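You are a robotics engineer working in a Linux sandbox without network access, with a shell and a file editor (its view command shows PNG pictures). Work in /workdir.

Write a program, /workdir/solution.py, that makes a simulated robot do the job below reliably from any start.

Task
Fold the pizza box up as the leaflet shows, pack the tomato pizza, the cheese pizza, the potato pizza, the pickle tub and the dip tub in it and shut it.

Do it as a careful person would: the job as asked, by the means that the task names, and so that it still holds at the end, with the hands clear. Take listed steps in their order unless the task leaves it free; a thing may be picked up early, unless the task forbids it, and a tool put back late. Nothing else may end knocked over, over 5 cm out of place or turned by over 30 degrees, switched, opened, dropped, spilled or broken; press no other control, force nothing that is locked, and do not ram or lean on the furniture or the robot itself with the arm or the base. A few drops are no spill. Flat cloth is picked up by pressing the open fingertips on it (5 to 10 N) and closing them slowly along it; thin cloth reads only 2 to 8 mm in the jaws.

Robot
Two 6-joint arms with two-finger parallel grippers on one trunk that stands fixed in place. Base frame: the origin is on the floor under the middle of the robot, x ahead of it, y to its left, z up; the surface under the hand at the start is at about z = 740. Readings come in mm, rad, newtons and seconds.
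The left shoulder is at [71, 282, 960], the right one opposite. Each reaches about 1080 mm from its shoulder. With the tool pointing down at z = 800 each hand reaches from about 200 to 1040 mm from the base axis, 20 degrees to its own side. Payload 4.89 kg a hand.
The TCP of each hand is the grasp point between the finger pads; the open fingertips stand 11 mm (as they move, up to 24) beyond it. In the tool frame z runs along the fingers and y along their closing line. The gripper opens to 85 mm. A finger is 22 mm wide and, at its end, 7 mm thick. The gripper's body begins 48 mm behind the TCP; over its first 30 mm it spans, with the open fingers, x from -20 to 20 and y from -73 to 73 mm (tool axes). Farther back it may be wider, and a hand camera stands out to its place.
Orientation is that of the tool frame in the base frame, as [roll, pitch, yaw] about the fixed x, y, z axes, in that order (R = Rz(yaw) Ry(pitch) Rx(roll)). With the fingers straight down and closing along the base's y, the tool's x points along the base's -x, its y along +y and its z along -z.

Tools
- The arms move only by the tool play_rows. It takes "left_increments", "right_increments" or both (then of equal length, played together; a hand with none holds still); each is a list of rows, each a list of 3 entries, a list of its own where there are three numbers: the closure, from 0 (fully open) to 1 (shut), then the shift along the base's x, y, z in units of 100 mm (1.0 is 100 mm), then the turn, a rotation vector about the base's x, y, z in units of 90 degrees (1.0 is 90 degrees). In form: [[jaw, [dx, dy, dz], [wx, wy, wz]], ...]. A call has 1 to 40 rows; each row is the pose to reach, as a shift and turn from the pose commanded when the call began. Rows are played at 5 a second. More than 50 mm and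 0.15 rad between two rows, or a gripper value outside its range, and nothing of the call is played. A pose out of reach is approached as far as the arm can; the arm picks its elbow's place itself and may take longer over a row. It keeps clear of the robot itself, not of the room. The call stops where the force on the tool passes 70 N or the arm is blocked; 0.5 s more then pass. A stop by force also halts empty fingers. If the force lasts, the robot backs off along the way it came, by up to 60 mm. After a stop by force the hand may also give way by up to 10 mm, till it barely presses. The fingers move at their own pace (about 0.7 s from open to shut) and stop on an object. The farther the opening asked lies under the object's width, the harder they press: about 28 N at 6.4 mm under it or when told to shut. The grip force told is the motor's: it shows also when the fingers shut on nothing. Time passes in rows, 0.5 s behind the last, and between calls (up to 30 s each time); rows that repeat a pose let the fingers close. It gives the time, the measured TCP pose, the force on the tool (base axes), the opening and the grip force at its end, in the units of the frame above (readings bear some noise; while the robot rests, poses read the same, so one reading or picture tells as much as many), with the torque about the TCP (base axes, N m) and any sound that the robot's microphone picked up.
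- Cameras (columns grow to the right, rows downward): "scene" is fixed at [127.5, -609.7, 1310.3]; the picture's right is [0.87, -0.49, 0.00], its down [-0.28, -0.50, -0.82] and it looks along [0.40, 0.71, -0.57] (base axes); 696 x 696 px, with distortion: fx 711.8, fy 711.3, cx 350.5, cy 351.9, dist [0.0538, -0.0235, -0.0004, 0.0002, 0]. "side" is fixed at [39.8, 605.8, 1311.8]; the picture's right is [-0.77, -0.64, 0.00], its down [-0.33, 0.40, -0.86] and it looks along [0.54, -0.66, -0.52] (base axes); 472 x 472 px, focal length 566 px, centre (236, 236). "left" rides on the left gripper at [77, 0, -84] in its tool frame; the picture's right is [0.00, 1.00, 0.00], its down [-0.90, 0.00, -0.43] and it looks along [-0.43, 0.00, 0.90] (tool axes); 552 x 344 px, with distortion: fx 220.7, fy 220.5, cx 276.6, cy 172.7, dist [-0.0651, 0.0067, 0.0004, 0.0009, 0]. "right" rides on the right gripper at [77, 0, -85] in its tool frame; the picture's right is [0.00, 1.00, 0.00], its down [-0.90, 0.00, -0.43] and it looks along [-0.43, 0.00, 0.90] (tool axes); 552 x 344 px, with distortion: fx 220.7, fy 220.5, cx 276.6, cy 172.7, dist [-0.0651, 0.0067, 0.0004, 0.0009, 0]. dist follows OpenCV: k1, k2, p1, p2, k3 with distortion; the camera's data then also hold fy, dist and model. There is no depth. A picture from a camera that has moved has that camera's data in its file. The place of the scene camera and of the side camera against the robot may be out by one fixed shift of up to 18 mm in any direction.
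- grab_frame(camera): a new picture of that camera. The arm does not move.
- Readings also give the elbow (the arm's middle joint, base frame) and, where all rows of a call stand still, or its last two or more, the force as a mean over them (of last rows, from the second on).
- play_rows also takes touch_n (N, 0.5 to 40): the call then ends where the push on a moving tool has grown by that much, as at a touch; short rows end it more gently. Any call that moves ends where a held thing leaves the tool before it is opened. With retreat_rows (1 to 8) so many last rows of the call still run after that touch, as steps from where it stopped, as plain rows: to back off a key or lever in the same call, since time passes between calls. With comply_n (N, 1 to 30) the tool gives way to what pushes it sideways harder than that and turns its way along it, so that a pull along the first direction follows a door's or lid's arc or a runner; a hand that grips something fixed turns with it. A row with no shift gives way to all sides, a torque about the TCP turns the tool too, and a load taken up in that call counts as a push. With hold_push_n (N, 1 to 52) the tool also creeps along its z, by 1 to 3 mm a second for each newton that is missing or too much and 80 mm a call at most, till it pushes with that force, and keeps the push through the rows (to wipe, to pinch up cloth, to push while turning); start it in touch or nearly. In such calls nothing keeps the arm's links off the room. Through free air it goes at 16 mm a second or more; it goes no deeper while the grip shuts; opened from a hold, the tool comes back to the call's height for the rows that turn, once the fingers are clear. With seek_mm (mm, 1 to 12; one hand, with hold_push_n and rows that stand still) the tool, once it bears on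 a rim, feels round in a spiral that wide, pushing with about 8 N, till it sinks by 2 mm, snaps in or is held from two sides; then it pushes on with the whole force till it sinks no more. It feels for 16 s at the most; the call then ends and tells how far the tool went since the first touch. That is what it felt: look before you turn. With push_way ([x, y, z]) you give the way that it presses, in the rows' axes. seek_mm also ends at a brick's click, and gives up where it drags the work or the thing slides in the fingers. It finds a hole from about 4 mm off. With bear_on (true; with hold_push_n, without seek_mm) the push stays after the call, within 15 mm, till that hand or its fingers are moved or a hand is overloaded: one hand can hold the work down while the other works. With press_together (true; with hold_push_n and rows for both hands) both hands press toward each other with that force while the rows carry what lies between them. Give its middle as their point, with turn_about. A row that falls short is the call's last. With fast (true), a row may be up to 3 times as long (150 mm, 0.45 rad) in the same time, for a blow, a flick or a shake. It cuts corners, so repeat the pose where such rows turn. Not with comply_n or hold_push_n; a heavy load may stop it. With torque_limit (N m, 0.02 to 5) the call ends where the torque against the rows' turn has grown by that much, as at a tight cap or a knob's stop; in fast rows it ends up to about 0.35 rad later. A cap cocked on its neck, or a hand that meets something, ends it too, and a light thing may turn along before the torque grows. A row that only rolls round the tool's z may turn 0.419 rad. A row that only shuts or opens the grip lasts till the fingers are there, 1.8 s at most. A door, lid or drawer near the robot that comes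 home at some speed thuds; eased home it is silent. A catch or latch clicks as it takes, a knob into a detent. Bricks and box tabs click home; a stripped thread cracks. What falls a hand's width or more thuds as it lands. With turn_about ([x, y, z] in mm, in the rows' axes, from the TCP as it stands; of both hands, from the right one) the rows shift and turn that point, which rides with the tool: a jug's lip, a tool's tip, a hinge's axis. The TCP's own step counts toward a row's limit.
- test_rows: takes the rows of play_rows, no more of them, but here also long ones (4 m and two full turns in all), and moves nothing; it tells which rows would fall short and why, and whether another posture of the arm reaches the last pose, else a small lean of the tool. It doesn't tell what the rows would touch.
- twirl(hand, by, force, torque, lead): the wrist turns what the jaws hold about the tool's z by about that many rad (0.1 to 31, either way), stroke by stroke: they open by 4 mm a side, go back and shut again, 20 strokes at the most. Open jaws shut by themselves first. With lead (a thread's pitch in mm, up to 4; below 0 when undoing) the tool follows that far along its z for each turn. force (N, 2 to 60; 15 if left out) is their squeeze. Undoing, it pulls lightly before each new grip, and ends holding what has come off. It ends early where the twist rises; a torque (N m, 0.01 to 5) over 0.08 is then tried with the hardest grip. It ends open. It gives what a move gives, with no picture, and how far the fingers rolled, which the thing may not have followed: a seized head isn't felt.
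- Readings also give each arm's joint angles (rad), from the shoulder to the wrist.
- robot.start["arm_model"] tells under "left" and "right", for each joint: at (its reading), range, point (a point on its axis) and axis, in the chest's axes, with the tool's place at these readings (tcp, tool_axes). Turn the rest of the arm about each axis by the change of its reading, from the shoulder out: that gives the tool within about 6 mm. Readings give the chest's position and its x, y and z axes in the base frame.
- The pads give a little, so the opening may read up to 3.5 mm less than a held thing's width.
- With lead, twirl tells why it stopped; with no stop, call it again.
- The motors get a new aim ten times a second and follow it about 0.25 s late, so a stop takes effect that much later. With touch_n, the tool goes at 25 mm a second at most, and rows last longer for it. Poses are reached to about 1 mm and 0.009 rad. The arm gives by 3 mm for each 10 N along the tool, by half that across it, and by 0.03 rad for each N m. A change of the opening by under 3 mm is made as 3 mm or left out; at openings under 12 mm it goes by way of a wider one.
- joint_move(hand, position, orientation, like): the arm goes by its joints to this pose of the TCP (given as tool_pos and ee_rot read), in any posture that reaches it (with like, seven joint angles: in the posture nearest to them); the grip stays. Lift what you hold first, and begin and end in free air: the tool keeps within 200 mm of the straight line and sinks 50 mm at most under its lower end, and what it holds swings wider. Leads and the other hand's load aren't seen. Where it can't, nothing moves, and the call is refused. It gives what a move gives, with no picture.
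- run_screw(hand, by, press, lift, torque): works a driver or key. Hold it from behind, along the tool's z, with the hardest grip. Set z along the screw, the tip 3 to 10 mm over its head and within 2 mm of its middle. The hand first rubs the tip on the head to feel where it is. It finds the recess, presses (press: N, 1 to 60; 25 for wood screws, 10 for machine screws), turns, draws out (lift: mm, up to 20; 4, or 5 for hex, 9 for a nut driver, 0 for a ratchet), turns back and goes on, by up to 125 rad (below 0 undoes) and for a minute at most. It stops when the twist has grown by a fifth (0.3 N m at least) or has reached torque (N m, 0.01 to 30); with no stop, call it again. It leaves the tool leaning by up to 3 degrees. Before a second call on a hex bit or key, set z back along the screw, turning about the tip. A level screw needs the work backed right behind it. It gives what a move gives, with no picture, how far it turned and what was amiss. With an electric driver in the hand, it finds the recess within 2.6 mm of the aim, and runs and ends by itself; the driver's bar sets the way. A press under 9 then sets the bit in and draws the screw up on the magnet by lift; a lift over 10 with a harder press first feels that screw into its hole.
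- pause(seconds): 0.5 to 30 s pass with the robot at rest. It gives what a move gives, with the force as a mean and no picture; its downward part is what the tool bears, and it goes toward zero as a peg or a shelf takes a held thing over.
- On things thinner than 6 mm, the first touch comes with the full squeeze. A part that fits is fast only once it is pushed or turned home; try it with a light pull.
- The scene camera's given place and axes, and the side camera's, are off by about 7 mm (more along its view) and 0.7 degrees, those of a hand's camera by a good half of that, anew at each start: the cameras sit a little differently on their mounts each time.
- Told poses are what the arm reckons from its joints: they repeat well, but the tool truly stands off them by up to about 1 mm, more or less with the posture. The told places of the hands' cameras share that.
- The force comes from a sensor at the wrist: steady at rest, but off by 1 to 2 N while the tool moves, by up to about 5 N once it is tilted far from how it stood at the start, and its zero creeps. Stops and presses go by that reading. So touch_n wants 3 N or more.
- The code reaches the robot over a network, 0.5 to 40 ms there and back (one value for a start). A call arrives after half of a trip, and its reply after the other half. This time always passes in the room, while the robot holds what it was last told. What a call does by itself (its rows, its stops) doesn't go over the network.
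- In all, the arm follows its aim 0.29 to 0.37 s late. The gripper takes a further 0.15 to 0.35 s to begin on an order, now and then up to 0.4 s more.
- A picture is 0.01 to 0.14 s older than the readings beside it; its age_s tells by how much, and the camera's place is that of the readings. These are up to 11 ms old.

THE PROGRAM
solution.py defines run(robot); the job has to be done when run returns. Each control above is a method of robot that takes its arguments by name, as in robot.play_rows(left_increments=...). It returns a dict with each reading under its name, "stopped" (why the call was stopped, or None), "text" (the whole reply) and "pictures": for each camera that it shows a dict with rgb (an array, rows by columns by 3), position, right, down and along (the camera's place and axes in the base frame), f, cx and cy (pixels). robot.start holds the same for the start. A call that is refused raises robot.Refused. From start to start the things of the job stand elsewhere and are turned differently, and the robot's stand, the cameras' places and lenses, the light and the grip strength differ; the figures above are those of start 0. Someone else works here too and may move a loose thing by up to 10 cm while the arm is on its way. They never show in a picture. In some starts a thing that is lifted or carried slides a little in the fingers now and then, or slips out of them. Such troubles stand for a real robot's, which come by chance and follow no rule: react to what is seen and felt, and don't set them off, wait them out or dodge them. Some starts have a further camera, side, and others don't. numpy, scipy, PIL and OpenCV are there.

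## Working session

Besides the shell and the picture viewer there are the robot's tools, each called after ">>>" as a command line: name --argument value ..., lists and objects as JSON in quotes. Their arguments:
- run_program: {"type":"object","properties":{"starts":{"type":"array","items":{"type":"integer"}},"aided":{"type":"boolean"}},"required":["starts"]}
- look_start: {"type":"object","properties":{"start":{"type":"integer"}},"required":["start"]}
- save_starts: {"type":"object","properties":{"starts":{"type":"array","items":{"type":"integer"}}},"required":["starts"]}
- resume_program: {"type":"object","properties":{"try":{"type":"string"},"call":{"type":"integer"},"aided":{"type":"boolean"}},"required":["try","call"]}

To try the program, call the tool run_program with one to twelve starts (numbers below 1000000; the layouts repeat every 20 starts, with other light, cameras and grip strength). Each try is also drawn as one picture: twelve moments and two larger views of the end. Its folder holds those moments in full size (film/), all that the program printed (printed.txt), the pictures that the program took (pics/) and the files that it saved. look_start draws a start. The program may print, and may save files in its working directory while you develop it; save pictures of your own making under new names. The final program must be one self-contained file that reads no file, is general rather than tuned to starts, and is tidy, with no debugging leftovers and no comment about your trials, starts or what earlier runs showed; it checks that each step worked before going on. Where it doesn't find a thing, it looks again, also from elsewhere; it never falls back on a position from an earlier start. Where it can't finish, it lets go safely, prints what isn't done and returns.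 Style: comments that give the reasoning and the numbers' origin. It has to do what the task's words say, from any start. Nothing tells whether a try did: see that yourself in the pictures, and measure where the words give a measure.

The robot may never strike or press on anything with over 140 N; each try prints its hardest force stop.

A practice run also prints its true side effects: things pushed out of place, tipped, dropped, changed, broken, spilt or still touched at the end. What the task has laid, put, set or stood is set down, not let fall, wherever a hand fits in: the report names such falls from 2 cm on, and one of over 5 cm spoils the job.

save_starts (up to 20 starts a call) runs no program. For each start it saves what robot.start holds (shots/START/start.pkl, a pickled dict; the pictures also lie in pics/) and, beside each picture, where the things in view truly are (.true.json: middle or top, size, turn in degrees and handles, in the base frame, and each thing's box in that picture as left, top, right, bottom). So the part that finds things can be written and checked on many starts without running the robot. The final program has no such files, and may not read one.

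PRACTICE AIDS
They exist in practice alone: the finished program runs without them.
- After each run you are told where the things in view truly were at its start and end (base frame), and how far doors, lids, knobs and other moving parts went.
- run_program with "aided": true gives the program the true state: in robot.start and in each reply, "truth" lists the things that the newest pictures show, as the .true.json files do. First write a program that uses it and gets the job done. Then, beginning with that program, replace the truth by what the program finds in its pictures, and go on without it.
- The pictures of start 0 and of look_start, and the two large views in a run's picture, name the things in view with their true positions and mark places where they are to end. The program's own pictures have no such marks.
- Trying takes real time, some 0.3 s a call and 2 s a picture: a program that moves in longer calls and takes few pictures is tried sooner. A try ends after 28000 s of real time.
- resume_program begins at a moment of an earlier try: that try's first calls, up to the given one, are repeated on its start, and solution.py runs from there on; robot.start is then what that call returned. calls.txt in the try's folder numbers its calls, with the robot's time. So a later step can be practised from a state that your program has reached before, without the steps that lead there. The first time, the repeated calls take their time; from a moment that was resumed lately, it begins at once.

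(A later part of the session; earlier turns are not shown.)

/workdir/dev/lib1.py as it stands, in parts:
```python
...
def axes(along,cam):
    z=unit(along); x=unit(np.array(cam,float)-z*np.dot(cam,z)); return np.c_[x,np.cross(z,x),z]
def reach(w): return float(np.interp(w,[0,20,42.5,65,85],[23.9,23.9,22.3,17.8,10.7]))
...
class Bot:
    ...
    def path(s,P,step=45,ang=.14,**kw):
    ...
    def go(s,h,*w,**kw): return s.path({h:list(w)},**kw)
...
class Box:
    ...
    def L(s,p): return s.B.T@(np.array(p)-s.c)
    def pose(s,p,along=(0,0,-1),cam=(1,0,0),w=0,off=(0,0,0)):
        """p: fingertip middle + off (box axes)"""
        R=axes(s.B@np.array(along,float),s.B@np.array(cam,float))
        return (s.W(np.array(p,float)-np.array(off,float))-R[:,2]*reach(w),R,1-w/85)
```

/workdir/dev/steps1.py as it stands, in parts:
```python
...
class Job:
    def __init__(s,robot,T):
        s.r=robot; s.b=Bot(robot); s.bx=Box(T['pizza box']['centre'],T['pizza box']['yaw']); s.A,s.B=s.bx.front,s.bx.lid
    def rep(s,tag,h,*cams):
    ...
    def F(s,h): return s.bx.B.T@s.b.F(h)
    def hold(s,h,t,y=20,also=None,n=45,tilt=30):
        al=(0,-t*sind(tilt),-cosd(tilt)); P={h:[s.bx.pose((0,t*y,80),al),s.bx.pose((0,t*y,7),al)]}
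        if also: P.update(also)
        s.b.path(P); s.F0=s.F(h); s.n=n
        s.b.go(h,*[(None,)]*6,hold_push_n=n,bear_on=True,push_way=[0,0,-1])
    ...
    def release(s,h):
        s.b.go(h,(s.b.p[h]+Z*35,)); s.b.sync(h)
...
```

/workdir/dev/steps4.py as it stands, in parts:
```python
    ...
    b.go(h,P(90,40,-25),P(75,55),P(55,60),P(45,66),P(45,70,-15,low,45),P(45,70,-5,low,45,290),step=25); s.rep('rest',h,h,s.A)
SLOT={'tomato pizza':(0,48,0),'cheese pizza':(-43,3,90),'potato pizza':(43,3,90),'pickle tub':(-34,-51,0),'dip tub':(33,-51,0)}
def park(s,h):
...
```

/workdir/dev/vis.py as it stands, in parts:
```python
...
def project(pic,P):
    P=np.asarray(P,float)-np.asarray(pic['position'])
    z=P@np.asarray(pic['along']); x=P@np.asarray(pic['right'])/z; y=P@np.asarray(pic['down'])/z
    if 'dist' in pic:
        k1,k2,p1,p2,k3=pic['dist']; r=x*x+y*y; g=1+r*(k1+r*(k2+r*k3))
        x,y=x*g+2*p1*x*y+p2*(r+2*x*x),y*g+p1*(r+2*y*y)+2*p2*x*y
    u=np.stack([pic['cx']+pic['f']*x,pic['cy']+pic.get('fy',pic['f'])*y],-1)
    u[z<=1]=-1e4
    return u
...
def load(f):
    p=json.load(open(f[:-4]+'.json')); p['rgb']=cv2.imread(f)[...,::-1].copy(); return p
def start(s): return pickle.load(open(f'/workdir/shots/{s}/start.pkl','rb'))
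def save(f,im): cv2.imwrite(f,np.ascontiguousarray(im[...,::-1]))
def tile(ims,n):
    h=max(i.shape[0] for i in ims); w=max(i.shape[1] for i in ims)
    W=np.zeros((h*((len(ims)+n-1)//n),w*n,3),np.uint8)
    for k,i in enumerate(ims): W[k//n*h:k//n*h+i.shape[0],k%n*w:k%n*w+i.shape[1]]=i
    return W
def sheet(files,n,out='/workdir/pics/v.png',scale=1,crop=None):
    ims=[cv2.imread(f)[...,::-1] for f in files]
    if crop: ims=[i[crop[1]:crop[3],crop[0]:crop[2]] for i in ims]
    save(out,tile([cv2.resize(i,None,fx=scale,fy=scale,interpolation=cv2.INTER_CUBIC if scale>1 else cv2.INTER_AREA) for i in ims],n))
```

>>> save_starts --starts '[60,61,62,63,64,65,66,67,68,69,70,71,72,73,74,75,76,77,78,79]'

```text
shots/60: start.pkl, pics/000_scene.true.json, pics/000_right.true.json, pics/000_left.true.json, pics/000_side.true.json
shots/61: start.pkl, pics/000_scene.true.json, pics/000_right.true.json, pics/000_left.true.json, pics/000_side.true.json
shots/62: start.pkl, pics/000_scene.true.json, pics/000_right.true.json, pics/000_left.true.json, pics/000_side.true.json
shots/63: start.pkl, pics/000_scene.true.json, pics/000_right.true.json, pics/000_left.true.json, pics/000_side.true.json
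shots/64: start.pkl, pics/000_scene.true.json, pics/000_right.true.json, pics/000_left.true.json, pics/000_side.true.json
shots/65: start.pkl, pics/000_scene.true.json, pics/000_right.true.json, pics/000_left.true.json, pics/000_side.true.json
shots/66: start.pkl, pics/000_scene.true.json, pics/000_right.true.json, pics/000_left.true.json, pics/000_side.true.json
shots/67: start.pkl, pics/000_scene.true.json, pics/000_right.true.json, pics/000_left.true.json, pics/000_side.true.json
shots/68: start.pkl, pics/000_scene.true.json, pics/000_right.true.json, pics/000_left.true.json, pics/000_side.true.json
shots/69: start.pkl, pics/000_scene.true.json, pics/000_right.true.json, pics/000_left.true.json, pics/000_side.true.json
shots/70: start.pkl, pics/000_scene.true.json, pics/000_right.true.json, pics/000_left.true.json, pics/000_side.true.json
shots/71: start.pkl, pics/000_scene.true.json, pics/000_right.true.json, pics/000_left.true.json, pics/000_side.true.json
shots/72: start.pkl, pics/000_scene.true.json, pics/000_right.true.json, pics/000_left.true.json, pics/000_side.true.json
shots/73: start.pkl, pics/000_scene.true.json, pics/000_right.true.json, pics/000_left.true.json, pics/000_side.true.json
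shots/74: start.pkl, pics/000_scene.true.json, pics/000_right.true.json, pics/000_left.true.json, pics/000_side.true.json
shots/75: start.pkl, pics/000_scene.true.json, pics/000_right.true.json, pics/000_left.true.json, pics/000_side.true.json
shots/76: start.pkl, pics/000_scene.true.json, pics/000_right.true.json, pics/000_left.true.json, pics/000_side.true.json
shots/77: start.pkl, pics/000_scene.true.json, pics/000_right.true.json, pics/000_left.true.json, pics/000_side.true.json
shots/78: start.pkl, pics/000_scene.true.json, pics/000_right.true.json, pics/000_left.true.json, pics/000_side.true.json
shots/79: start.pkl, pics/000_scene.true.json, pics/000_right.true.json, pics/000_left.true.json, pics/000_side.true.json
```

```bash
cd /workdir; python3 - <<'E'
import sys,glob,json; sys.path.insert(0,'dev')
from vis import *
for c in ('right','left','scene'):
    r=[]
    for s in range(80):
        im=start(s)['pictures'][c]['rgb']; r.append((round(float((im.min(2)>248).mean()),2),int(np.median(im)),s))
    print(c,'bright',sorted(r,key=lambda t:-t[1])[:6],'dark',sorted(r,key=lambda t:t[1])[:3])
    if c=='right': R=r
    if c=='left': L=r
ims=[]
for c,r in (('right',R),('left',L)):
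    o=sorted(r,key=lambda t:-t[1])
    for t in o[:4]+o[-2:]:
        im=cv2.resize(start(t[2])['pictures'][c]['rgb'],(400,250),interpolation=cv2.INTER_AREA); cv2.putText(im,f'{t[2]} {c}',(3,15),0,.5,(255,0,0),2); ims.append(im)
save('pics/v.png',tile(ims,3))
for s in (6,26,46,66):
    d=start(s); T={t['name']:t for f in glob.glob(f'shots/{s}/pics/*.true.json') for t in json.load(open(f))['things']}
    print(s,T['pizza box']['centre'],T['pizza box']['yaw'],T['tomato pizza']['centre'],d['left_tool_pos'],np.round(d['pictures']['scene']['position']),round(d['pictures']['left']['f']))
print([t for t in json.load(open('shots/6/pics/000_right.true.json'))['things']][:30].__len__())
names=set()
for s in range(20):
    for f in glob.glob(f'shots/{s}/pics/*.true.json'):
        for t in json.load(open(f))['things']: names.add(t['name'])
print(sorted(n for n in names if 'pizza box' not in n))
E
```

```text
right bright [(0.06, 189, 27), (0.05, 186, 57), (0.02, 181, 78), (0.0, 177, 69), (0.0, 171, 0), (0.0, 168, 21)] dark [(0.0, 112, 18), (0.0, 112, 42), (0.0, 119, 51)]
left bright [(0.02, 179, 79), (0.01, 165, 57), (0.02, 160, 46), (0.0, 152, 27), (0.0, 149, 16), (0.0, 149, 19)] dark [(0.0, 72, 65), (0.0, 96, 1), (0.0, 96, 9)]
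scene bright [(0.4, 247, 7), (0.07, 188, 27), (0.08, 176, 64), (0.0, 169, 4), (0.0, 168, 57), (0.02, 166, 58)] dark [(0.0, 92, 31), (0.0, 94, 9), (0.0, 97, 42)]
6 [509.0, 21.0, 741.0] -170.0 [765.0, 108.0, 750.0] [547.6, 120.1, 1063.0] [  31. -591. 1334.] 221
26 [509.0, 21.0, 741.0] -170.0 [765.0, 108.0, 750.0] [633.5, 223.3, 1042.6] [ 860. -608. 1486.] 221
46 [509.0, 21.0, 741.0] -170.0 [765.0, 108.0, 750.0] [551.1, 104.6, 1072.5] [ 597.  538. 1436.] 221
66 [509.0, 21.0, 741.0] -170.0 [765.0, 108.0, 750.0] [654.5, 116.1, 982.8] [  96. -610. 1382.] 221
16
['card holder', 'cheese pizza', 'cheese potato price card', 'chicken bite', 'dip tub', 'glazed rib', 'leaflet', 'pickle tub', 'potato pizza', 'potato rack', 'sauce tub', 'slotted block', 'small croquette', 'tomato pizza']
```

View /workdir/pics/v.png

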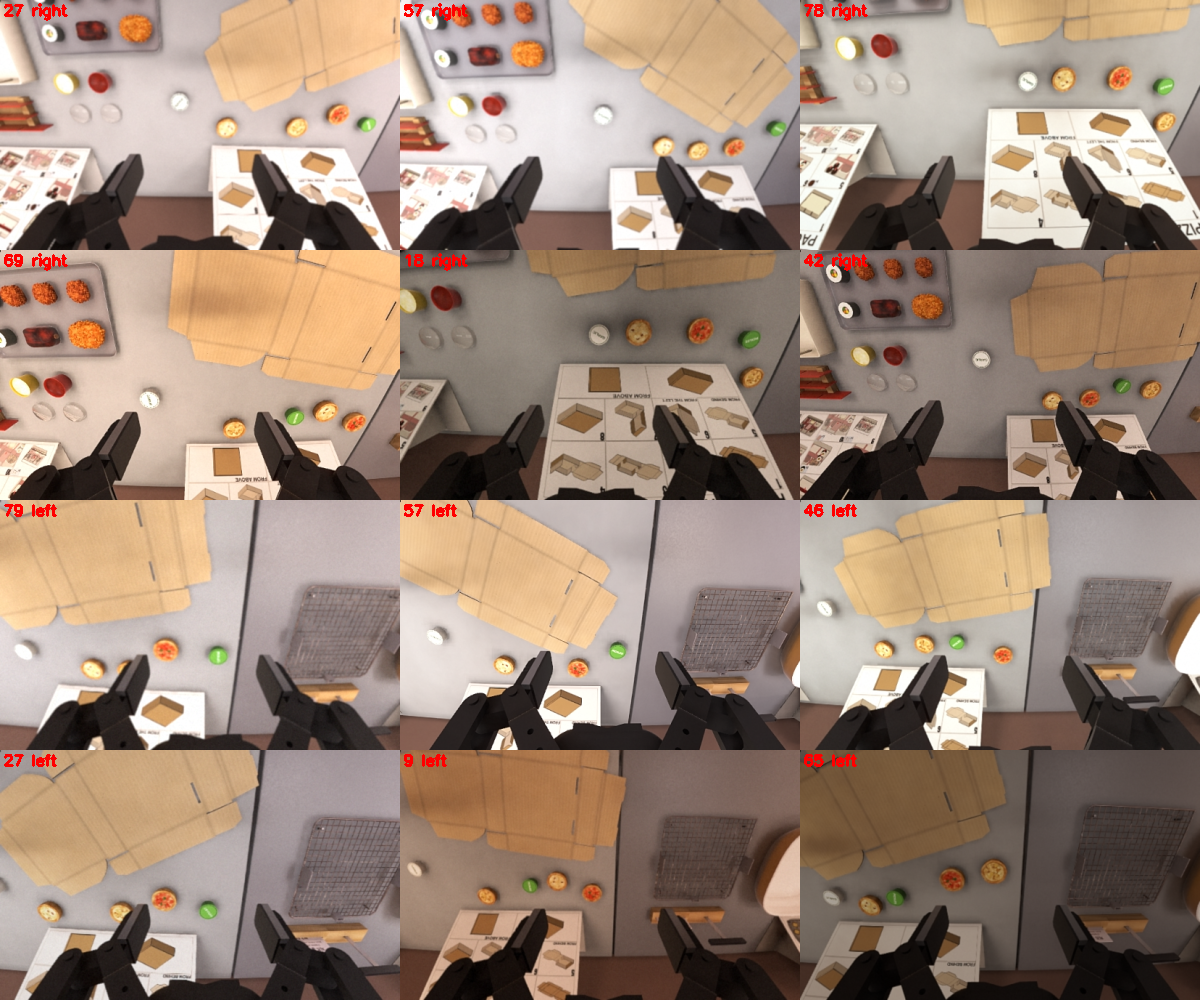

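```bash
cd /workdir
cat dev/lib1.py dev/steps1.py > solution.py; cat >> solution.py <<'E'
def run(robot):
    b=Bot(robot); D=axes(-Z,-X); T={}
    def shot(*hs):
        for h in hs:
            for t in robot.grab_frame(camera=h)['truth']: T[t['name']]=t
    b.path({'left':[(np.array([430,190,1070.]),D)],'right':[(np.array([430,-190,1070.]),D)]}); shot(*H)
    j=Job(robot,T); j.b=b; bx=j.bx; A,B=j.A,j.B
    b.path({A:[bx.pose((0,-70,230),cam=(0,-1,0),w=85)],B:[bx.pose((0,260,230),cam=(0,1,0),w=85)]}); shot(*H)
    b.path({A:[bx.pose((40,-90,140),w=85)],B:[bx.pose((40,240,140),w=85)]}); shot(*H)
    open('box.json','w').write(json.dumps(T['pizza box']))
    k=int(round(bx.c[0])); lo={463:50,486:46,424:42,507:36,527:30}.get(k,44)
    c=T['potato pizza']['centre']; h='right'
    G=lambda z,w=85: (np.array([c[0],c[1],740+z+reach(52)]),D,1-w/85)
    b.path({'left':[(np.array([480,380,1000.]),D)],h:[G(120)]}); shot(h)
    b.go(h,G(7),step=30); out=[]
    for w in np.arange(58,lo-1,-4):
        b.go(h,G(7,w)); out.append((b.last[h+'_width'],b.last[h+'_grip_force']))
    b.go(h,G(30,w)); b.go(h,G(7,w),step=10); out.append((b.last[h+'_width'],b.last[h+'_grip_force'])); print(out)
    b.go(h,G(7)); b.go(h,G(120)); shot(h)
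    b.go(h,(np.array([480,-380,1000.]),D))
    h='left'; N=8; j.hold(h,-1,y=0,n=N,tilt=0); p=b.p[h]
    b.go(h,*[(p+bx.B@X*d,) for d in range(5,31,5)],hold_push_n=N,push_way=[0,0,-1]); print(j.F(h)-j.F0); j.release(h); b.go(h,bx.pose((40,0,250))); shot(h)
    print(bx.L(T['pizza box']['centre']),T['pizza box']['yaw'])
E
```

```text
(no output)
```

>>> run_program --starts '[0,27,11,65,2]' --aided true

```text
start 0: the program ran to its end; ended at 33 s after 27 calls; force stops 0; side effects: none; picture: runs/042_start0/film.png
truly, at the start (base frame, mm): pizza box middle [463.0, 76.0, 741.0], turned 148.0 degrees; tomato pizza middle [693.0, 111.0, 750.0], turned 94.0 degrees; pizza box inside top [462.0, 75.0, 743.0], turned 148.0 degrees; cheese pizza middle [654.0, 22.0, 750.0], turned 177.0 degrees; potato pizza middle [672.0, -62.0, 750.0], turned 176.0 degrees; pickle tub middle [717.0, 243.0, 750.0], turned 5.0 degrees; dip tub middle [600.0, -226.0, 750.0], turned 106.0 degrees; pizza box inner wall middle [553.0, 222.0, 741.0], turned to 0.0 degrees (shut 90.0, open 0.0); pizza box wall top middle [538.0, 199.0, 741.0], turned to -0.0 degrees (shut 90.0, open 0.0); pizza box right front ear middle [430.0, 235.0, 741.0], turned to -0.0 degrees (shut 90.0, open 0.0); pizza box front wall middle [524.0, 175.0, 741.0], turned to -0.0 degrees (shut 90.0, open 0.0); small croquette middle [470.0, -365.0, 759.0], turned -90.0 degrees; pizza box left lid wing middle [428.0, -173.0, 741.0], turned to 0.0 degrees (shut 90.0, open 0.0); sauce tub middle [582.0, -470.0, 755.0], turned -90.0 degrees; chicken bite middle [392.0, -360.0, 758.0], turned -90.0 degrees; pizza box left back ear middle [497.0, -80.0, 741.0], turned to 0.0 degrees (shut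 90.0, open 0.0)
truly, at the end (base frame, mm): pizza box middle [448.0, 86.0, 741.0], turned 149.0 degrees; tomato pizza middle [693.0, 111.0, 750.0], turned 94.0 degrees; pizza box inside top [447.0, 85.0, 743.0], turned 149.0 degrees; cheese pizza middle [654.0, 22.0, 750.0], turned 177.0 degrees; potato pizza middle [672.0, -62.0, 750.0], turned 176.0 degrees; pickle tub middle [717.0, 243.0, 750.0], turned 5.0 degrees; dip tub middle [600.0, -226.0, 750.0], turned 106.0 degrees; small croquette middle [470.0, -365.0, 759.0], turned -90.0 degrees; glazed rib middle [470.0, -465.0, 758.0], turned -90.0 degrees; chicken bite middle [392.0, -360.0, 758.0], turned -90.0 degrees; chicken bite middle [392.0, -427.0, 758.0], turned -90.0 degrees; steel food tray middle [432.0, -460.0, 746.0], turned -90.0 degrees; sauce tub middle [582.0, -470.0, 755.0], turned -90.0 degrees; chicken bite middle [392.0, -494.0, 758.0], turned -90.0 degrees; pizza box right side middle [352.0, 143.0, 742.0], turned to 0.1 degrees (shut 90.0, open 0.0); pizza box back wall middle [388.0, -14.0, 742.0], turned to 0.0 degrees (shut 90.0, open 0.0)
truly, parts that move: pizza box inner wall turns from 90 (shut) to 0 (open) degrees: 0 at the start, 0 to 0 on the way, 0 at the end; pizza box wall top turns from 90 (shut) to 0 (open) degrees: -0 at the start, -0 to -0 on the way, -0 at the end; pizza box right front ear turns from 90 (shut) to 0 (open) degrees: -0 at the start, -0 to -0 on the way, 0 at the end; pizza box front wall turns from 90 (shut) to 0 (open) degrees: -0 at the start, -0 to -0 on the way, 0 at the end; pizza box left lid wing turns from 90 (shut) to 0 (open) degrees: 0 at the start, 0 to 0 on the way, 0 at the end; pizza box left back ear turns from 90 (shut) to 0 (open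) degrees: 0 at the start, 0 to 0.1 on the way, 0.1 at the end; pizza box right side turns from 90 (shut) to 0 (open) degrees: 0 at the start, 0 to 0.1 on the way, 0.1 at the end; pizza box lid turns from 90 (shut) to 0 (open) degrees: -0 at the start, -0 to -0 on the way, -0 at the end
STOP stopped in row 1 (right hand): the held thing left the tool; the commanded pose is now the measured one
[(58.0, 0.1), (63.6, 0.1), (51.2, 2.4), (51.2, 2.5)]
[-3.5  0.1  6.4]
[18.  -0.5  1. ] 149.0

start 27: the program ran to its end; ended at 35 s after 28 calls; force stops 0; side effects: none; picture: runs/042_start27/film.png
truly, at the start (base frame, mm): pizza box middle [486.0, 135.0, 741.0], turned -156.0 degrees; tomato pizza middle [719.0, 156.0, 750.0], turned 158.0 degrees; pizza box inside top [487.0, 133.0, 743.0], turned -156.0 degrees; cheese pizza middle [759.0, 45.0, 750.0], turned 160.0 degrees; potato pizza middle [760.0, -153.0, 750.0], turned 118.0 degrees; pickle tub middle [747.0, 258.0, 750.0], turned -144.0 degrees; dip tub middle [684.0, -278.0, 750.0], turned 135.0 degrees; pizza box left side middle [588.0, 180.0, 741.0], turned to 0.0 degrees (shut 90.0, open 0.0); pizza box left front ear middle [540.0, 287.0, 741.0], turned to -0.0 degrees (shut 90.0, open 0.0); pizza box front wall middle [439.0, 241.0, 741.0], turned to -0.0 degrees (shut 90.0, open 0.0); pizza box wall top middle [428.0, 267.0, 741.0], turned to -0.0 degrees (shut 90.0, open 0.0); pizza box left back ear middle [634.0, 74.0, 741.0], turned to 0.0 degrees (shut 90.0, open 0.0); pizza box inner wall middle [417.0, 292.0, 741.0], turned to 0.0 degrees (shut 90.0, open 0.0); pizza box back wall middle [533.0, 28.0, 741.0], turned to -0.0 degrees (shut 90.0, open 0.0); pizza box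 lid flap middle [620.0, -171.0, 741.0], turned to 0.0 degrees (shut 90.0, open 0.0); pizza box right side middle [384.0, 90.0, 741.0], turned to 0.0 degrees (shut 90.0, open 0.0)
truly, at the end (base frame, mm): pizza box middle [470.0, 127.0, 741.0], turned -155.0 degrees; tomato pizza middle [719.0, 156.0, 750.0], turned 158.0 degrees; pizza box inside top [471.0, 125.0, 743.0], turned -155.0 degrees; cheese pizza middle [759.0, 45.0, 750.0], turned 160.0 degrees; potato pizza middle [760.0, -153.0, 750.0], turned 119.0 degrees; pickle tub middle [747.0, 258.0, 750.0], turned -144.0 degrees; dip tub middle [684.0, -278.0, 750.0], turned 135.0 degrees; small croquette middle [520.0, -365.0, 759.0], turned -90.0 degrees; chicken bite middle [442.0, -360.0, 758.0], turned -90.0 degrees; chicken bite middle [442.0, -427.0, 758.0], turned -90.0 degrees; glazed rib middle [520.0, -465.0, 758.0], turned -90.0 degrees; steel food tray middle [482.0, -460.0, 746.0], turned -90.0 degrees; chicken bite middle [442.0, -494.0, 758.0], turned -90.0 degrees; pizza box right side middle [369.0, 80.0, 742.0], turned to 0.0 degrees (shut 90.0, open 0.0); pizza box front wall middle [422.0, 232.0, 742.0], turned to 0.0 degrees (shut 90.0, open 0.0); pizza box back wall middle [518.0, 21.0, 742.0], turned to 0.0 degrees (shut 90.0, open 0.0)
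truly, parts that move: pizza box left side turns from 90 (shut) to 0 (open) degrees: 0 at the start, 0 to 0 on the way, 0 at the end; pizza box left front ear turns from 90 (shut) to 0 (open) degrees: -0 at the start, -0 to -0 on the way, 0 at the end; pizza box front wall turns from 90 (shut) to 0 (open) degrees: -0 at the start, -0 to -0 on the way, 0 at the end; pizza box wall top turns from 90 (shut) to 0 (open) degrees: -0 at the start, -0 to -0 on the way, -0 at the end; pizza box left back ear turns from 90 (shut) to 0 (open) degrees: 0 at the start, 0 to 0 on the way, 0 at the end; pizza box inner wall turns from 90 (shut) to 0 (open) degrees: 0 at the start, 0 to 0 on the way, 0 at the end; pizza box back wall turns from 90 (shut) to 0 (open) degrees: -0 at the start, -0 to -0 on the way, 0 at the end; pizza box lid flap turns from 90 (shut) to 0 (open) degrees: 0 at the start, 0 to 0 on the way, 0 at the end
[(58.1, 0.0), (54.5, 1.8), (51.2, 2.7), (48.5, 4.9), (48.5, 4.7)]
[-2.9 -0.1  9.5]
[17.9  0.8  1. ] -155.0

start 11: the program ran to its end; ended at 36 s after 29 calls; force stops 0; side effects: pz potato broken; picture: runs/042_start11/film.png
truly, at the start (base frame, mm): pizza box middle [424.0, 160.0, 741.0], turned 7.0 degrees; tomato pizza middle [699.0, 132.0, 750.0], turned 115.0 degrees; pizza box inside top [423.0, 161.0, 743.0], turned 7.0 degrees; cheese pizza middle [646.0, 26.0, 750.0], turned -10.0 degrees; potato pizza middle [597.0, -68.0, 750.0], turned -82.0 degrees; pickle tub middle [720.0, 227.0, 750.0], turned 50.0 degrees; dip tub middle [650.0, -208.0, 750.0], turned -101.0 degrees; cheese potato price card middle [782.0, 518.0, 781.0], turned -90.0 degrees; card holder middle [781.0, 633.0, 811.0], turned -90.0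 degrees; potato rack middle [602.0, 575.0, 765.0], turned -90.0 degrees; slotted block middle [782.0, 575.0, 754.0], turned -90.0 degrees; pizza box right lid wing middle [496.0, 401.0, 741.0], turned to 0.0 degrees (shut 90.0, open 0.0); pizza box right back ear middle [520.0, 288.0, 741.0], turned to 0.0 degrees (shut 90.0, open 0.0); small croquette middle [470.0, -365.0, 759.0], turned -90.0 degrees; leaflet middle [884.0, -21.0, 873.0], turned -90.0 degrees; sauce tub middle [582.0, -470.0, 755.0], turned -90.0 degrees
truly, at the end (base frame, mm): pizza box middle [407.0, 157.0, 741.0], turned 6.0 degrees; tomato pizza middle [699.0, 132.0, 750.0], turned 115.0 degrees; pizza box inside top [406.0, 158.0, 743.0], turned 6.0 degrees; cheese pizza middle [646.0, 26.0, 750.0], turned -10.0 degrees; potato pizza middle [597.0, -69.0, 750.0], turned -81.0 degrees; pickle tub middle [720.0, 227.0, 750.0], turned 50.0 degrees; dip tub middle [650.0, -208.0, 750.0], turned -101.0 degrees; small croquette middle [470.0, -365.0, 759.0], turned -90.0 degrees; glazed rib middle [470.0, -465.0, 758.0], turned -90.0 degrees; chicken bite middle [392.0, -360.0, 758.0], turned -90.0 degrees; chicken bite middle [392.0, -427.0, 758.0], turned -90.0 degrees; steel food tray middle [432.0, -460.0, 746.0], turned -90.0 degrees; sauce tub middle [582.0, -470.0, 755.0], turned -90.0 degrees; chicken bite middle [392.0, -494.0, 758.0], turned -90.0 degrees; pizza box left side middle [296.0, 145.0, 742.0], turned to 0.1 degrees (shut 90.0, open 0.0); pizza box back wall middle [394.0, 272.0, 741.0], turned to 0.0 degrees (shut 90.0, open 0.0)
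truly, parts that move: pizza box right lid wing turns from 90 (shut) to 0 (open) degrees: 0 at the start, 0 to 0 on the way, 0 at the end; pizza box right back ear turns from 90 (shut) to 0 (open) degrees: 0 at the start, 0 to 0 on the way, 0 at the end; pizza box back wall turns from 90 (shut) to 0 (open) degrees: -0 at the start, -0 to -0 on the way, 0 at the end; pizza box right side turns from 90 (shut) to 0 (open) degrees: -0 at the start, -0 to -0 on the way, 0 at the end; pizza box left side turns from 90 (shut) to 0 (open) degrees: -0 at the start, -0 to 0.1 on the way, 0.1 at the end; pizza box front wall turns from 90 (shut) to 0 (open) degrees: -0 at the start, -0 to -0 on the way, 0 at the end; pizza box left back ear turns from 90 (shut) to 0 (open) degrees: 0 at the start, 0 to 0 on the way, 0 at the end; pizza box wall top turns from 90 (shut) to 0 (open) degrees: 0 at the start, 0 to 0 on the way, -0 at the end
[(58.1, 0.0), (54.7, 1.1), (50.2, 2.9), (47.5, 5.7), (44.5, 4.6), (44.5, 4.8)]
[-3.3 -0.2  6.7]
[17.2 -0.9  1. ] 6.0

start 65: the program ran to its end; ended at 38 s after 30 calls; force stops 0; side effects: pz potato broken; picture: runs/042_start65/film.png
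truly, at the start (base frame, mm): pizza box middle [507.0, 94.0, 741.0], turned -165.0 degrees; tomato pizza middle [696.0, 180.0, 750.0], turned 115.0 degrees; pizza box inside top [507.0, 92.0, 743.0], turned -165.0 degrees; cheese pizza middle [676.0, 277.0, 750.0], turned -91.0 degrees; potato pizza middle [772.0, -50.0, 750.0], turned -148.0 degrees; pickle tub middle [744.0, 32.0, 750.0], turned -11.0 degrees; dip tub middle [745.0, -145.0, 750.0], turned -101.0 degrees; pizza box left front ear middle [583.0, 236.0, 741.0], turned to -0.0 degrees (shut 90.0, open 0.0); pizza box inner wall middle [461.0, 259.0, 741.0], turned to 0.0 degrees (shut 90.0, open 0.0); pizza box left lid wing middle [665.0, -102.0, 741.0], turned to 0.0 degrees (shut 90.0, open 0.0); pizza box wall top middle [469.0, 233.0, 741.0], turned to -0.0 degrees (shut 90.0, open 0.0); pizza box front wall middle [476.0, 206.0, 741.0], turned to -0.0 degrees (shut 90.0, open 0.0); pizza box left side middle [614.0, 123.0, 741.0], turned to 0.0 degrees (shut 90.0, open 0.0); pizza box lid flap middle [595.0, -228.0, 741.0], turned to 0.0 degrees (shut 90.0, open 0.0); pizza box lid middle [567.0, -125.0, 741.0], turned to 0.0 degrees (shut 90.0, open 0.0); pizza box left back ear middle [645.0, 12.0, 741.0], turned to 0.0 degrees (shut 90.0, open 0.0)
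truly, at the end (base frame, mm): pizza box middle [490.0, 88.0, 742.0], turned -164.0 degrees; tomato pizza middle [696.0, 180.0, 750.0], turned 115.0 degrees; pizza box inside top [491.0, 87.0, 743.0], turned -164.0 degrees; cheese pizza middle [676.0, 277.0, 750.0], turned -91.0 degrees; potato pizza middle [772.0, -50.0, 750.0], turned -148.0 degrees; pickle tub middle [744.0, 32.0, 750.0], turned -11.0 degrees; dip tub middle [745.0, -145.0, 750.0], turned -101.0 degrees; small croquette middle [520.0, -365.0, 759.0], turned -90.0 degrees; chicken bite middle [442.0, -360.0, 758.0], turned -90.0 degrees; chicken bite middle [442.0, -427.0, 758.0], turned -90.0 degrees; glazed rib middle [520.0, -464.0, 758.0], turned -90.0 degrees; steel food tray middle [482.0, -460.0, 746.0], turned -90.0 degrees; chicken bite middle [442.0, -494.0, 758.0], turned -90.0 degrees; pizza box right side middle [384.0, 58.0, 742.0], turned to 0.1 degrees (shut 90.0, open 0.0); pizza box front wall middle [458.0, 200.0, 742.0], turned to 0.0 degrees (shut 90.0, open 0.0); pizza box back wall middle [523.0, -23.0, 742.0], turned to -0.0 degrees (shut 90.0, open 0.0)
truly, parts that move: pizza box left front ear turns from 90 (shut) to 0 (open) degrees: -0 at the start, -0 to -0 on the way, 0 at the end; pizza box inner wall turns from 90 (shut) to 0 (open) degrees: 0 at the start, 0 to 0 on the way, 0 at the end; pizza box left lid wing turns from 90 (shut) to 0 (open) degrees: 0 at the start, 0 to 0 on the way, 0 at the end; pizza box wall top turns from 90 (shut) to 0 (open) degrees: -0 at the start, -0 to -0 on the way, -0 at the end; pizza box front wall turns from 90 (shut) to 0 (open) degrees: -0 at the start, -0 to -0 on the way, 0 at the end; pizza box left side turns from 90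 (shut) to 0 (open) degrees: 0 at the start, 0 to 0.1 on the way, 0.1 at the end; pizza box lid flap turns from 90 (shut) to 0 (open) degrees: 0 at the start, 0 to 0 on the way, 0 at the end; pizza box lid turns from 90 (shut) to 0 (open) degrees: 0 at the start, 0 to 0 on the way, 0 at the end
[(58.0, 0.0), (55.3, 1.5), (45.6, 9.2), (48.5, 5.5), (44.9, 7.7), (42.3, 9.2), (42.0, 9.1)]
[-2.8 -0.4  6.2]
[18.   1.4  2. ] -164.0

start 2: the program ran to its end; ended at 41 s after 32 calls; force stops 0; side effects: pz potato broken; picture: runs/042_start2/film.png
truly, at the start (base frame, mm): pizza box middle [527.0, 181.0, 741.0], turned -173.0 degrees; tomato pizza middle [766.0, 62.0, 750.0], turned 146.0 degrees; pizza box inside top [527.0, 179.0, 743.0], turned -173.0 degrees; cheese pizza middle [736.0, 246.0, 750.0], turned -105.0 degrees; potato pizza middle [774.0, -49.0, 750.0], turned -147.0 degrees; pickle tub middle [722.0, 147.0, 750.0], turned 159.0 degrees; dip tub middle [645.0, -249.0, 750.0], turned -90.0 degrees; pizza box left front ear middle [623.0, 311.0, 741.0], turned to -0.0 degrees (shut 90.0, open 0.0); pizza box inner wall middle [506.0, 351.0, 741.0], turned to 0.0 degrees (shut 90.0, open 0.0); pizza box wall top middle [509.0, 324.0, 741.0], turned to -0.0 degrees (shut 90.0, open 0.0); pizza box front wall middle [513.0, 296.0, 741.0], turned to -0.0 degrees (shut 90.0, open 0.0); pizza box left side middle [638.0, 195.0, 741.0], turned to 0.0 degrees (shut 90.0, open 0.0); cheese potato price card middle [832.0, 518.0, 781.0], turned -90.0 degrees; potato rack middle [652.0, 575.0, 765.0], turned -90.0 degrees; pizza box lid flap middle [569.0, -150.0, 741.0], turned to 0.0 degrees (shut 90.0, open 0.0); card holder middle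 [831.0, 633.0, 811.0], turned -90.0 degrees
truly, at the end (base frame, mm): pizza box middle [510.0, 179.0, 741.0], turned -172.0 degrees; tomato pizza middle [766.0, 62.0, 750.0], turned 146.0 degrees; pizza box inside top [510.0, 177.0, 743.0], turned -172.0 degrees; cheese pizza middle [736.0, 246.0, 750.0], turned -105.0 degrees; potato pizza middle [774.0, -49.0, 750.0], turned -147.0 degrees; pickle tub middle [722.0, 147.0, 750.0], turned 159.0 degrees; dip tub middle [645.0, -249.0, 750.0], turned -90.0 degrees; small croquette middle [520.0, -365.0, 759.0], turned -90.0 degrees; chicken bite middle [442.0, -360.0, 758.0], turned -90.0 degrees; chicken bite middle [442.0, -427.0, 758.0], turned -90.0 degrees; glazed rib middle [520.0, -465.0, 758.0], turned -90.0 degrees; steel food tray middle [482.0, -460.0, 746.0], turned -90.0 degrees; chicken bite middle [442.0, -494.0, 758.0], turned -90.0 degrees; pizza box right side middle [400.0, 163.0, 742.0], turned to 0.1 degrees (shut 90.0, open 0.0); pizza box front wall middle [493.0, 294.0, 742.0], turned to 0.0 degrees (shut 90.0, open 0.0); pizza box back wall middle [526.0, 63.0, 742.0], turned to 0.0 degrees (shut 90.0, open 0.0)
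truly, parts that move: pizza box left front ear turns from 90 (shut) to 0 (open) degrees: -0 at the start, -0 to -0 on the way, 0 at the end; pizza box inner wall turns from 90 (shut) to 0 (open) degrees: 0 at the start, 0 to 0 on the way, 0 at the end; pizza box wall top turns from 90 (shut) to 0 (open) degrees: -0 at the start, -0 to -0 on the way, -0 at the end; pizza box front wall turns from 90 (shut) to 0 (open) degrees: -0 at the start, -0 to -0 on the way, 0 at the end; pizza box left side turns from 90 (shut) to 0 (open) degrees: 0 at the start, 0 to 0.1 on the way, 0.1 at the end; pizza box lid flap turns from 90 (shut) to 0 (open) degrees: 0 at the start, 0 to 0 on the way, 0 at the end; pizza box right side turns from 90 (shut) to 0 (open) degrees: 0 at the start, 0 to 0.1 on the way, 0.1 at the end; pizza box right front ear turns from 90 (shut) to 0 (open) degrees: -0 at the start, -0 to -0 on the way, 0 at the end
[(58.2, 0.0), (55.0, 1.2), (60.2, 0.0), (48.3, 7.3), (45.4, 8.1), (42.2, 9.2), (39.0, 12.0), (35.2, 10.4), (35.2, 11.6)]
[-2.6 -1.1  5.6]
[17.1 -0.1  1. ] -172.0
```

```bash
cd /workdir
cat dev/lib1.py dev/steps1.py > solution.py; cat >> solution.py <<'E'
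def run(robot):
    b=Bot(robot); D=axes(-Z,-X); T={t['name']:t for t in robot.start['truth']}; h='right'
    b.go('left',(np.array([480,420,1000.]),D))
    def st(r=None):
        r=r or b.last; return '%.1f/%.1f%s'%(r[h+'_width'],r[h+'_grip_force'],'!' if r['stopped'] else '')
    for name,w,mode in (('potato pizza',52,0),('cheese pizza',52,1),('tomato pizza',50.5,2)):
        c=T[name]['centre']; G=lambda z,w=76: (np.array([c[0],c[1],740+z+reach(52)]),D,1-w/85)
        b.go(h,G(150),G(40)); b.go(h,G(7),step=20)
        for k in range(4):
            t=b.last['t']
            if mode==1: b.go(h,G(7.5,w)); b.go(h,G(7,w))
            else: b.go(h,G(7,w))
            o=['%.1fs'%(b.last['t']-t),st()]
            for i in range(3): o.append(st(robot.pause(seconds=.5)))
            for z in (12,22,12,7): b.go(h,G(z,w)); o.append(st())
            b.go(h,G(7)); print(name[:3],*o)
        b.go(h,G(150))
E
```

```text
(no output)
```

>>> run_program --starts '[0,65]' --aided true

```text
start 0: the program ran to its end; ended at 136 s after 122 calls; force stops 0; side effects: none; picture: runs/043_start0/film.png
truly, at the start (base frame, mm): pizza box middle [463.0, 76.0, 741.0], turned 148.0 degrees; tomato pizza middle [693.0, 111.0, 750.0], turned 94.0 degrees; pizza box inside top [462.0, 75.0, 743.0], turned 148.0 degrees; cheese pizza middle [654.0, 22.0, 750.0], turned 177.0 degrees; potato pizza middle [672.0, -62.0, 750.0], turned 176.0 degrees; pickle tub middle [717.0, 243.0, 750.0], turned 5.0 degrees; dip tub middle [600.0, -226.0, 750.0], turned 106.0 degrees; pizza box inner wall middle [553.0, 222.0, 741.0], turned to 0.0 degrees (shut 90.0, open 0.0); pizza box wall top middle [538.0, 199.0, 741.0], turned to -0.0 degrees (shut 90.0, open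 0.0); pizza box right front ear middle [430.0, 235.0, 741.0], turned to -0.0 degrees (shut 90.0, open 0.0); pizza box front wall middle [524.0, 175.0, 741.0], turned to -0.0 degrees (shut 90.0, open 0.0); small croquette middle [470.0, -365.0, 759.0], turned -90.0 degrees; pizza box left lid wing middle [428.0, -173.0, 741.0], turned to 0.0 degrees (shut 90.0, open 0.0); sauce tub middle [582.0, -470.0, 755.0], turned -90.0 degrees; chicken bite middle [392.0, -360.0, 758.0], turned -90.0 degrees; pizza box left back ear middle [497.0, -80.0, 741.0], turned to 0.0 degrees (shut 90.0, open 0.0)
truly, at the end (base frame, mm): pizza box middle [463.0, 76.0, 741.0], turned 148.0 degrees; tomato pizza middle [707.0, 186.0, 749.0], turned 97.0 degrees; pizza box inside top [462.0, 75.0, 743.0], turned 148.0 degrees; cheese pizza middle [654.0, 22.0, 750.0], turned 177.0 degrees; potato pizza middle [673.0, -62.0, 750.0], turned 176.0 degrees; pickle tub middle [717.0, 243.0, 750.0], turned 5.0 degrees; dip tub middle [600.0, -226.0, 750.0], turned 106.0 degrees; pizza box left front ear middle [619.0, 118.0, 741.0], turned to -0.0 degrees (shut 90.0, open 0.0); leaflet middle [872.0, 32.0, 873.0], turned -90.0 degrees; pizza box left side middle [557.0, 18.0, 741.0], turned to 0.0 degrees (shut 90.0, open 0.0); pizza box wall top middle [538.0, 199.0, 741.0], turned to -0.0 degrees (shut 90.0, open 0.0); pizza box inner wall middle [553.0, 222.0, 741.0], turned to 0.0 degrees (shut 90.0, open 0.0); pizza box front wall middle [524.0, 175.0, 741.0], turned to -0.0 degrees (shut 90.0, open 0.0); potato rack middle [602.0, 575.0, 765.0], turned -90.0 degrees; pizza box right front ear middle [430.0, 235.0, 741.0], turned to -0.0 degrees (shut 90.0, open 0.0); pizza box left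 back ear middle [497.0, -80.0, 741.0], turned to 0.0 degrees (shut 90.0, open 0.0)
truly, parts that move: pizza box inner wall turns from 90 (shut) to 0 (open) degrees: 0 at the start, 0 to 0 on the way, 0 at the end; pizza box wall top turns from 90 (shut) to 0 (open) degrees: -0 at the start, -0 to -0 on the way, -0 at the end; pizza box right front ear turns from 90 (shut) to 0 (open) degrees: -0 at the start, -0 to -0 on the way, -0 at the end; pizza box front wall turns from 90 (shut) to 0 (open) degrees: -0 at the start, -0 to -0 on the way, -0 at the end; pizza box left lid wing turns from 90 (shut) to 0 (open) degrees: 0 at the start, 0 to 0 on the way, 0 at the end; pizza box left back ear turns from 90 (shut) to 0 (open) degrees: 0 at the start, 0 to 0 on the way, 0 at the end; pizza box left side turns from 90 (shut) to 0 (open) degrees: 0 at the start, 0 to 0 on the way, 0 at the end; pizza box left front ear turns from 90 (shut) to 0 (open) degrees: -0 at the start, -0 to -0 on the way, -0 at the end
pot 2.2s 53.2/1.6 53.2/1.7 53.2/1.9 53.2/1.4 53.2/1.3 53.2/1.5 53.2/1.7 53.2/1.7
STOP stopped in row 1 (right hand): the held thing left the tool; the commanded pose is now the measured one
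pot 2.2s 53.2/1.1! 53.2/0.8 53.2/0.6 53.2/0.6 53.2/1.1 53.2/1.1 53.2/1.2 53.2/1.2
pot 1.5s 52.8/2.1 52.8/1.0 52.8/1.5 52.8/1.6 52.8/1.9 52.8/1.0 52.8/1.6 52.8/1.6
STOP stopped in row 1 (right hand): the held thing left the tool; the commanded pose is now the measured one
pot 1.9s 53.2/0.9! 53.2/1.0 53.2/1.4 53.2/1.2 53.2/1.0 53.2/1.4 53.2/0.9 53.2/0.8
che 2.2s 53.2/2.4 53.2/1.8 53.2/1.7 53.2/2.0 52.8/1.4 52.8/1.2 52.8/1.4 53.2/1.9
STOP stopped in row 1 (right hand): the held thing left the tool; the commanded pose is now the measured one
che 3.1s 53.2/0.8 53.2/1.3 53.2/0.7 53.2/0.7 53.2/1.0 53.2/1.0 53.2/1.2 53.2/0.6
che 2.4s 52.8/1.9 52.8/1.0 52.8/1.2 52.8/1.5 52.8/0.9 52.8/1.4 52.8/1.1 52.8/1.2
che 2.2s 52.0/2.0 52.0/1.6 52.0/1.7 52.0/2.0 52.0/1.7 52.0/1.6 52.0/1.5 52.0/1.6
tom 1.3s 50.4/0.1 50.4/0.1 50.4/0.1 50.4/0.1 50.4/0.1 50.4/0.1 50.4/0.2 50.4/0.1
tom 1.5s 50.4/0.0 50.4/0.1 50.4/0.1 50.4/0.1 50.4/0.0 50.4/0.0 50.4/0.0 50.4/0.1
tom 1.5s 50.4/0.0 50.4/0.0 50.4/0.1 50.4/0.0 50.4/0.0 50.4/0.0 50.4/0.0 50.4/0.1
tom 1.3s 50.4/0.0 50.4/0.2 50.4/0.1 50.4/0.0 50.4/0.1 50.4/0.1 50.4/0.1 50.4/0.0

start 65: the program crashed; ended at 46 s after 41 calls; force stops 0; side effects: none; picture: runs/043_start65/film.png
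truly, at the start (base frame, mm): pizza box middle [507.0, 94.0, 741.0], turned -165.0 degrees; tomato pizza middle [696.0, 180.0, 750.0], turned 115.0 degrees; pizza box inside top [507.0, 92.0, 743.0], turned -165.0 degrees; cheese pizza middle [676.0, 277.0, 750.0], turned -91.0 degrees; potato pizza middle [772.0, -50.0, 750.0], turned -148.0 degrees; pickle tub middle [744.0, 32.0, 750.0], turned -11.0 degrees; dip tub middle [745.0, -145.0, 750.0], turned -101.0 degrees; pizza box left front ear middle [583.0, 236.0, 741.0], turned to -0.0 degrees (shut 90.0, open 0.0); pizza box inner wall middle [461.0, 259.0, 741.0], turned to 0.0 degrees (shut 90.0, open 0.0); pizza box left lid wing middle [665.0, -102.0, 741.0], turned to 0.0 degrees (shut 90.0, open 0.0); pizza box wall top middle [469.0, 233.0, 741.0], turned to -0.0 degrees (shut 90.0, open 0.0); pizza box front wall middle [476.0, 206.0, 741.0], turned to -0.0 degrees (shut 90.0, open 0.0); pizza box left side middle [614.0, 123.0, 741.0], turned to 0.0 degrees (shut 90.0, open 0.0); pizza box lid flap middle [595.0, -228.0, 741.0], turned to 0.0 degrees (shut 90.0, open 0.0); pizza box lid middle [567.0, -125.0, 741.0], turned to 0.0 degrees (shut 90.0, open 0.0); pizza box left back ear middle [645.0, 12.0, 741.0], turned to 0.0 degrees (shut 90.0, open 0.0)
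truly, at the end (base frame, mm): pizza box middle [507.0, 94.0, 741.0], turned -165.0 degrees; tomato pizza middle [696.0, 180.0, 750.0], turned 115.0 degrees; pizza box inside top [507.0, 92.0, 743.0], turned -165.0 degrees; cheese pizza middle [676.0, 277.0, 750.0], turned -91.0 degrees; potato pizza middle [772.0, -50.0, 750.0], turned -146.0 degrees; pickle tub middle [744.0, 32.0, 750.0], turned -11.0 degrees; dip tub middle [745.0, -145.0, 750.0], turned -101.0 degrees; pizza box left front ear middle [583.0, 236.0, 741.0], turned to -0.0 degrees (shut 90.0, open 0.0); pizza box left side middle [614.0, 123.0, 741.0], turned to 0.0 degrees (shut 90.0, open 0.0); pizza box front wall middle [476.0, 206.0, 741.0], turned to -0.0 degrees (shut 90.0, open 0.0); pizza box wall top middle [469.0, 233.0, 741.0], turned to -0.0 degrees (shut 90.0, open 0.0); pizza box inner wall middle [461.0, 259.0, 741.0], turned to 0.0 degrees (shut 90.0, open 0.0); pizza box left back ear middle [645.0, 12.0, 741.0], turned to 0.0 degrees (shut 90.0, open 0.0); leaflet middle [931.0, 30.0, 873.0], turned -90.0 degrees; potato rack middle [652.0, 575.0, 765.0], turned -90.0 degrees; pizza box back wall middle [538.0, -18.0, 741.0], turned to -0.0 degrees (shut 90.0, open 0.0)
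truly, parts that move: pizza box left front ear turns from 90 (shut) to 0 (open) degrees: -0 at the start, -0 to -0 on the way, -0 at the end; pizza box inner wall turns from 90 (shut) to 0 (open) degrees: 0 at the start, 0 to 0 on the way, 0 at the end; pizza box left lid wing turns from 90 (shut) to 0 (open) degrees: 0 at the start, 0 to 0 on the way, 0 at the end; pizza box wall top turns from 90 (shut) to 0 (open) degrees: -0 at the start, -0 to -0 on the way, -0 at the end; pizza box front wall turns from 90 (shut) to 0 (open) degrees: -0 at the start, -0 to -0 on the way, -0 at the end; pizza box left side turns from 90 (shut) to 0 (open) degrees: 0 at the start, 0 to 0 on the way, 0 at the end; pizza box lid flap turns from 90 (shut) to 0 (open) degrees: 0 at the start, 0 to 0 on the way, 0 at the end; pizza box lid turns from 90 (shut) to 0 (open) degrees: 0 at the start, 0 to 0 on the way, 0 at the end
pot 1.4s 52.9/2.6 52.9/1.8 52.9/1.6 52.9/1.1 52.9/1.1 52.9/1.1 52.9/1.6 52.9/1.5
pot 1.4s 53.2/2.6 52.9/1.2 52.9/2.0 52.9/1.5 52.9/1.3 52.9/1.4 52.9/1.6 52.9/0.8
pot 1.9s 52.9/1.1 52.9/1.1 52.9/1.4 52.9/1.5 52.4/1.6 52.4/1.3 52.4/1.6 52.4/1.4
pot 2.1s 52.4/1.5 52.4/1.1 52.4/1.3 52.4/1.3 52.0/1.4 52.0/2.2 52.0/1.5 52.0/0.9
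TXT ['right hand out of reach, approached as far as the arm can: row 8 (row 8: joint 3 at its end (1 is at the shoulder); short by 44.0 mm and 0.0 rad)']
Traceback (most recent call last):
  File "solution.py", line 171, in run
    b.go(h,G(150),G(40)); b.go(h,G(7),step=20)
    ~~~~^^^^^^^^^^^^^^^^
  File "solution.py", line 53, in go
    def go(s,h,*w,**kw): return s.path({h:list(w)},**kw)
                                ~~~~~~^^^^^^^^^^^^^^^^^^
  File "solution.py", line 41, in path
    if any('out of reach' in l for l in ex): raise Stop(ex)
                                             ^^^^^^^^^^^^^^
<run_path>.Stop: ['right hand out of reach, approached as far as the arm can: row 8 (row 8: joint 3 at its end (1 is at the shoulder); short by 44.0 mm and 0.0 rad)']
```

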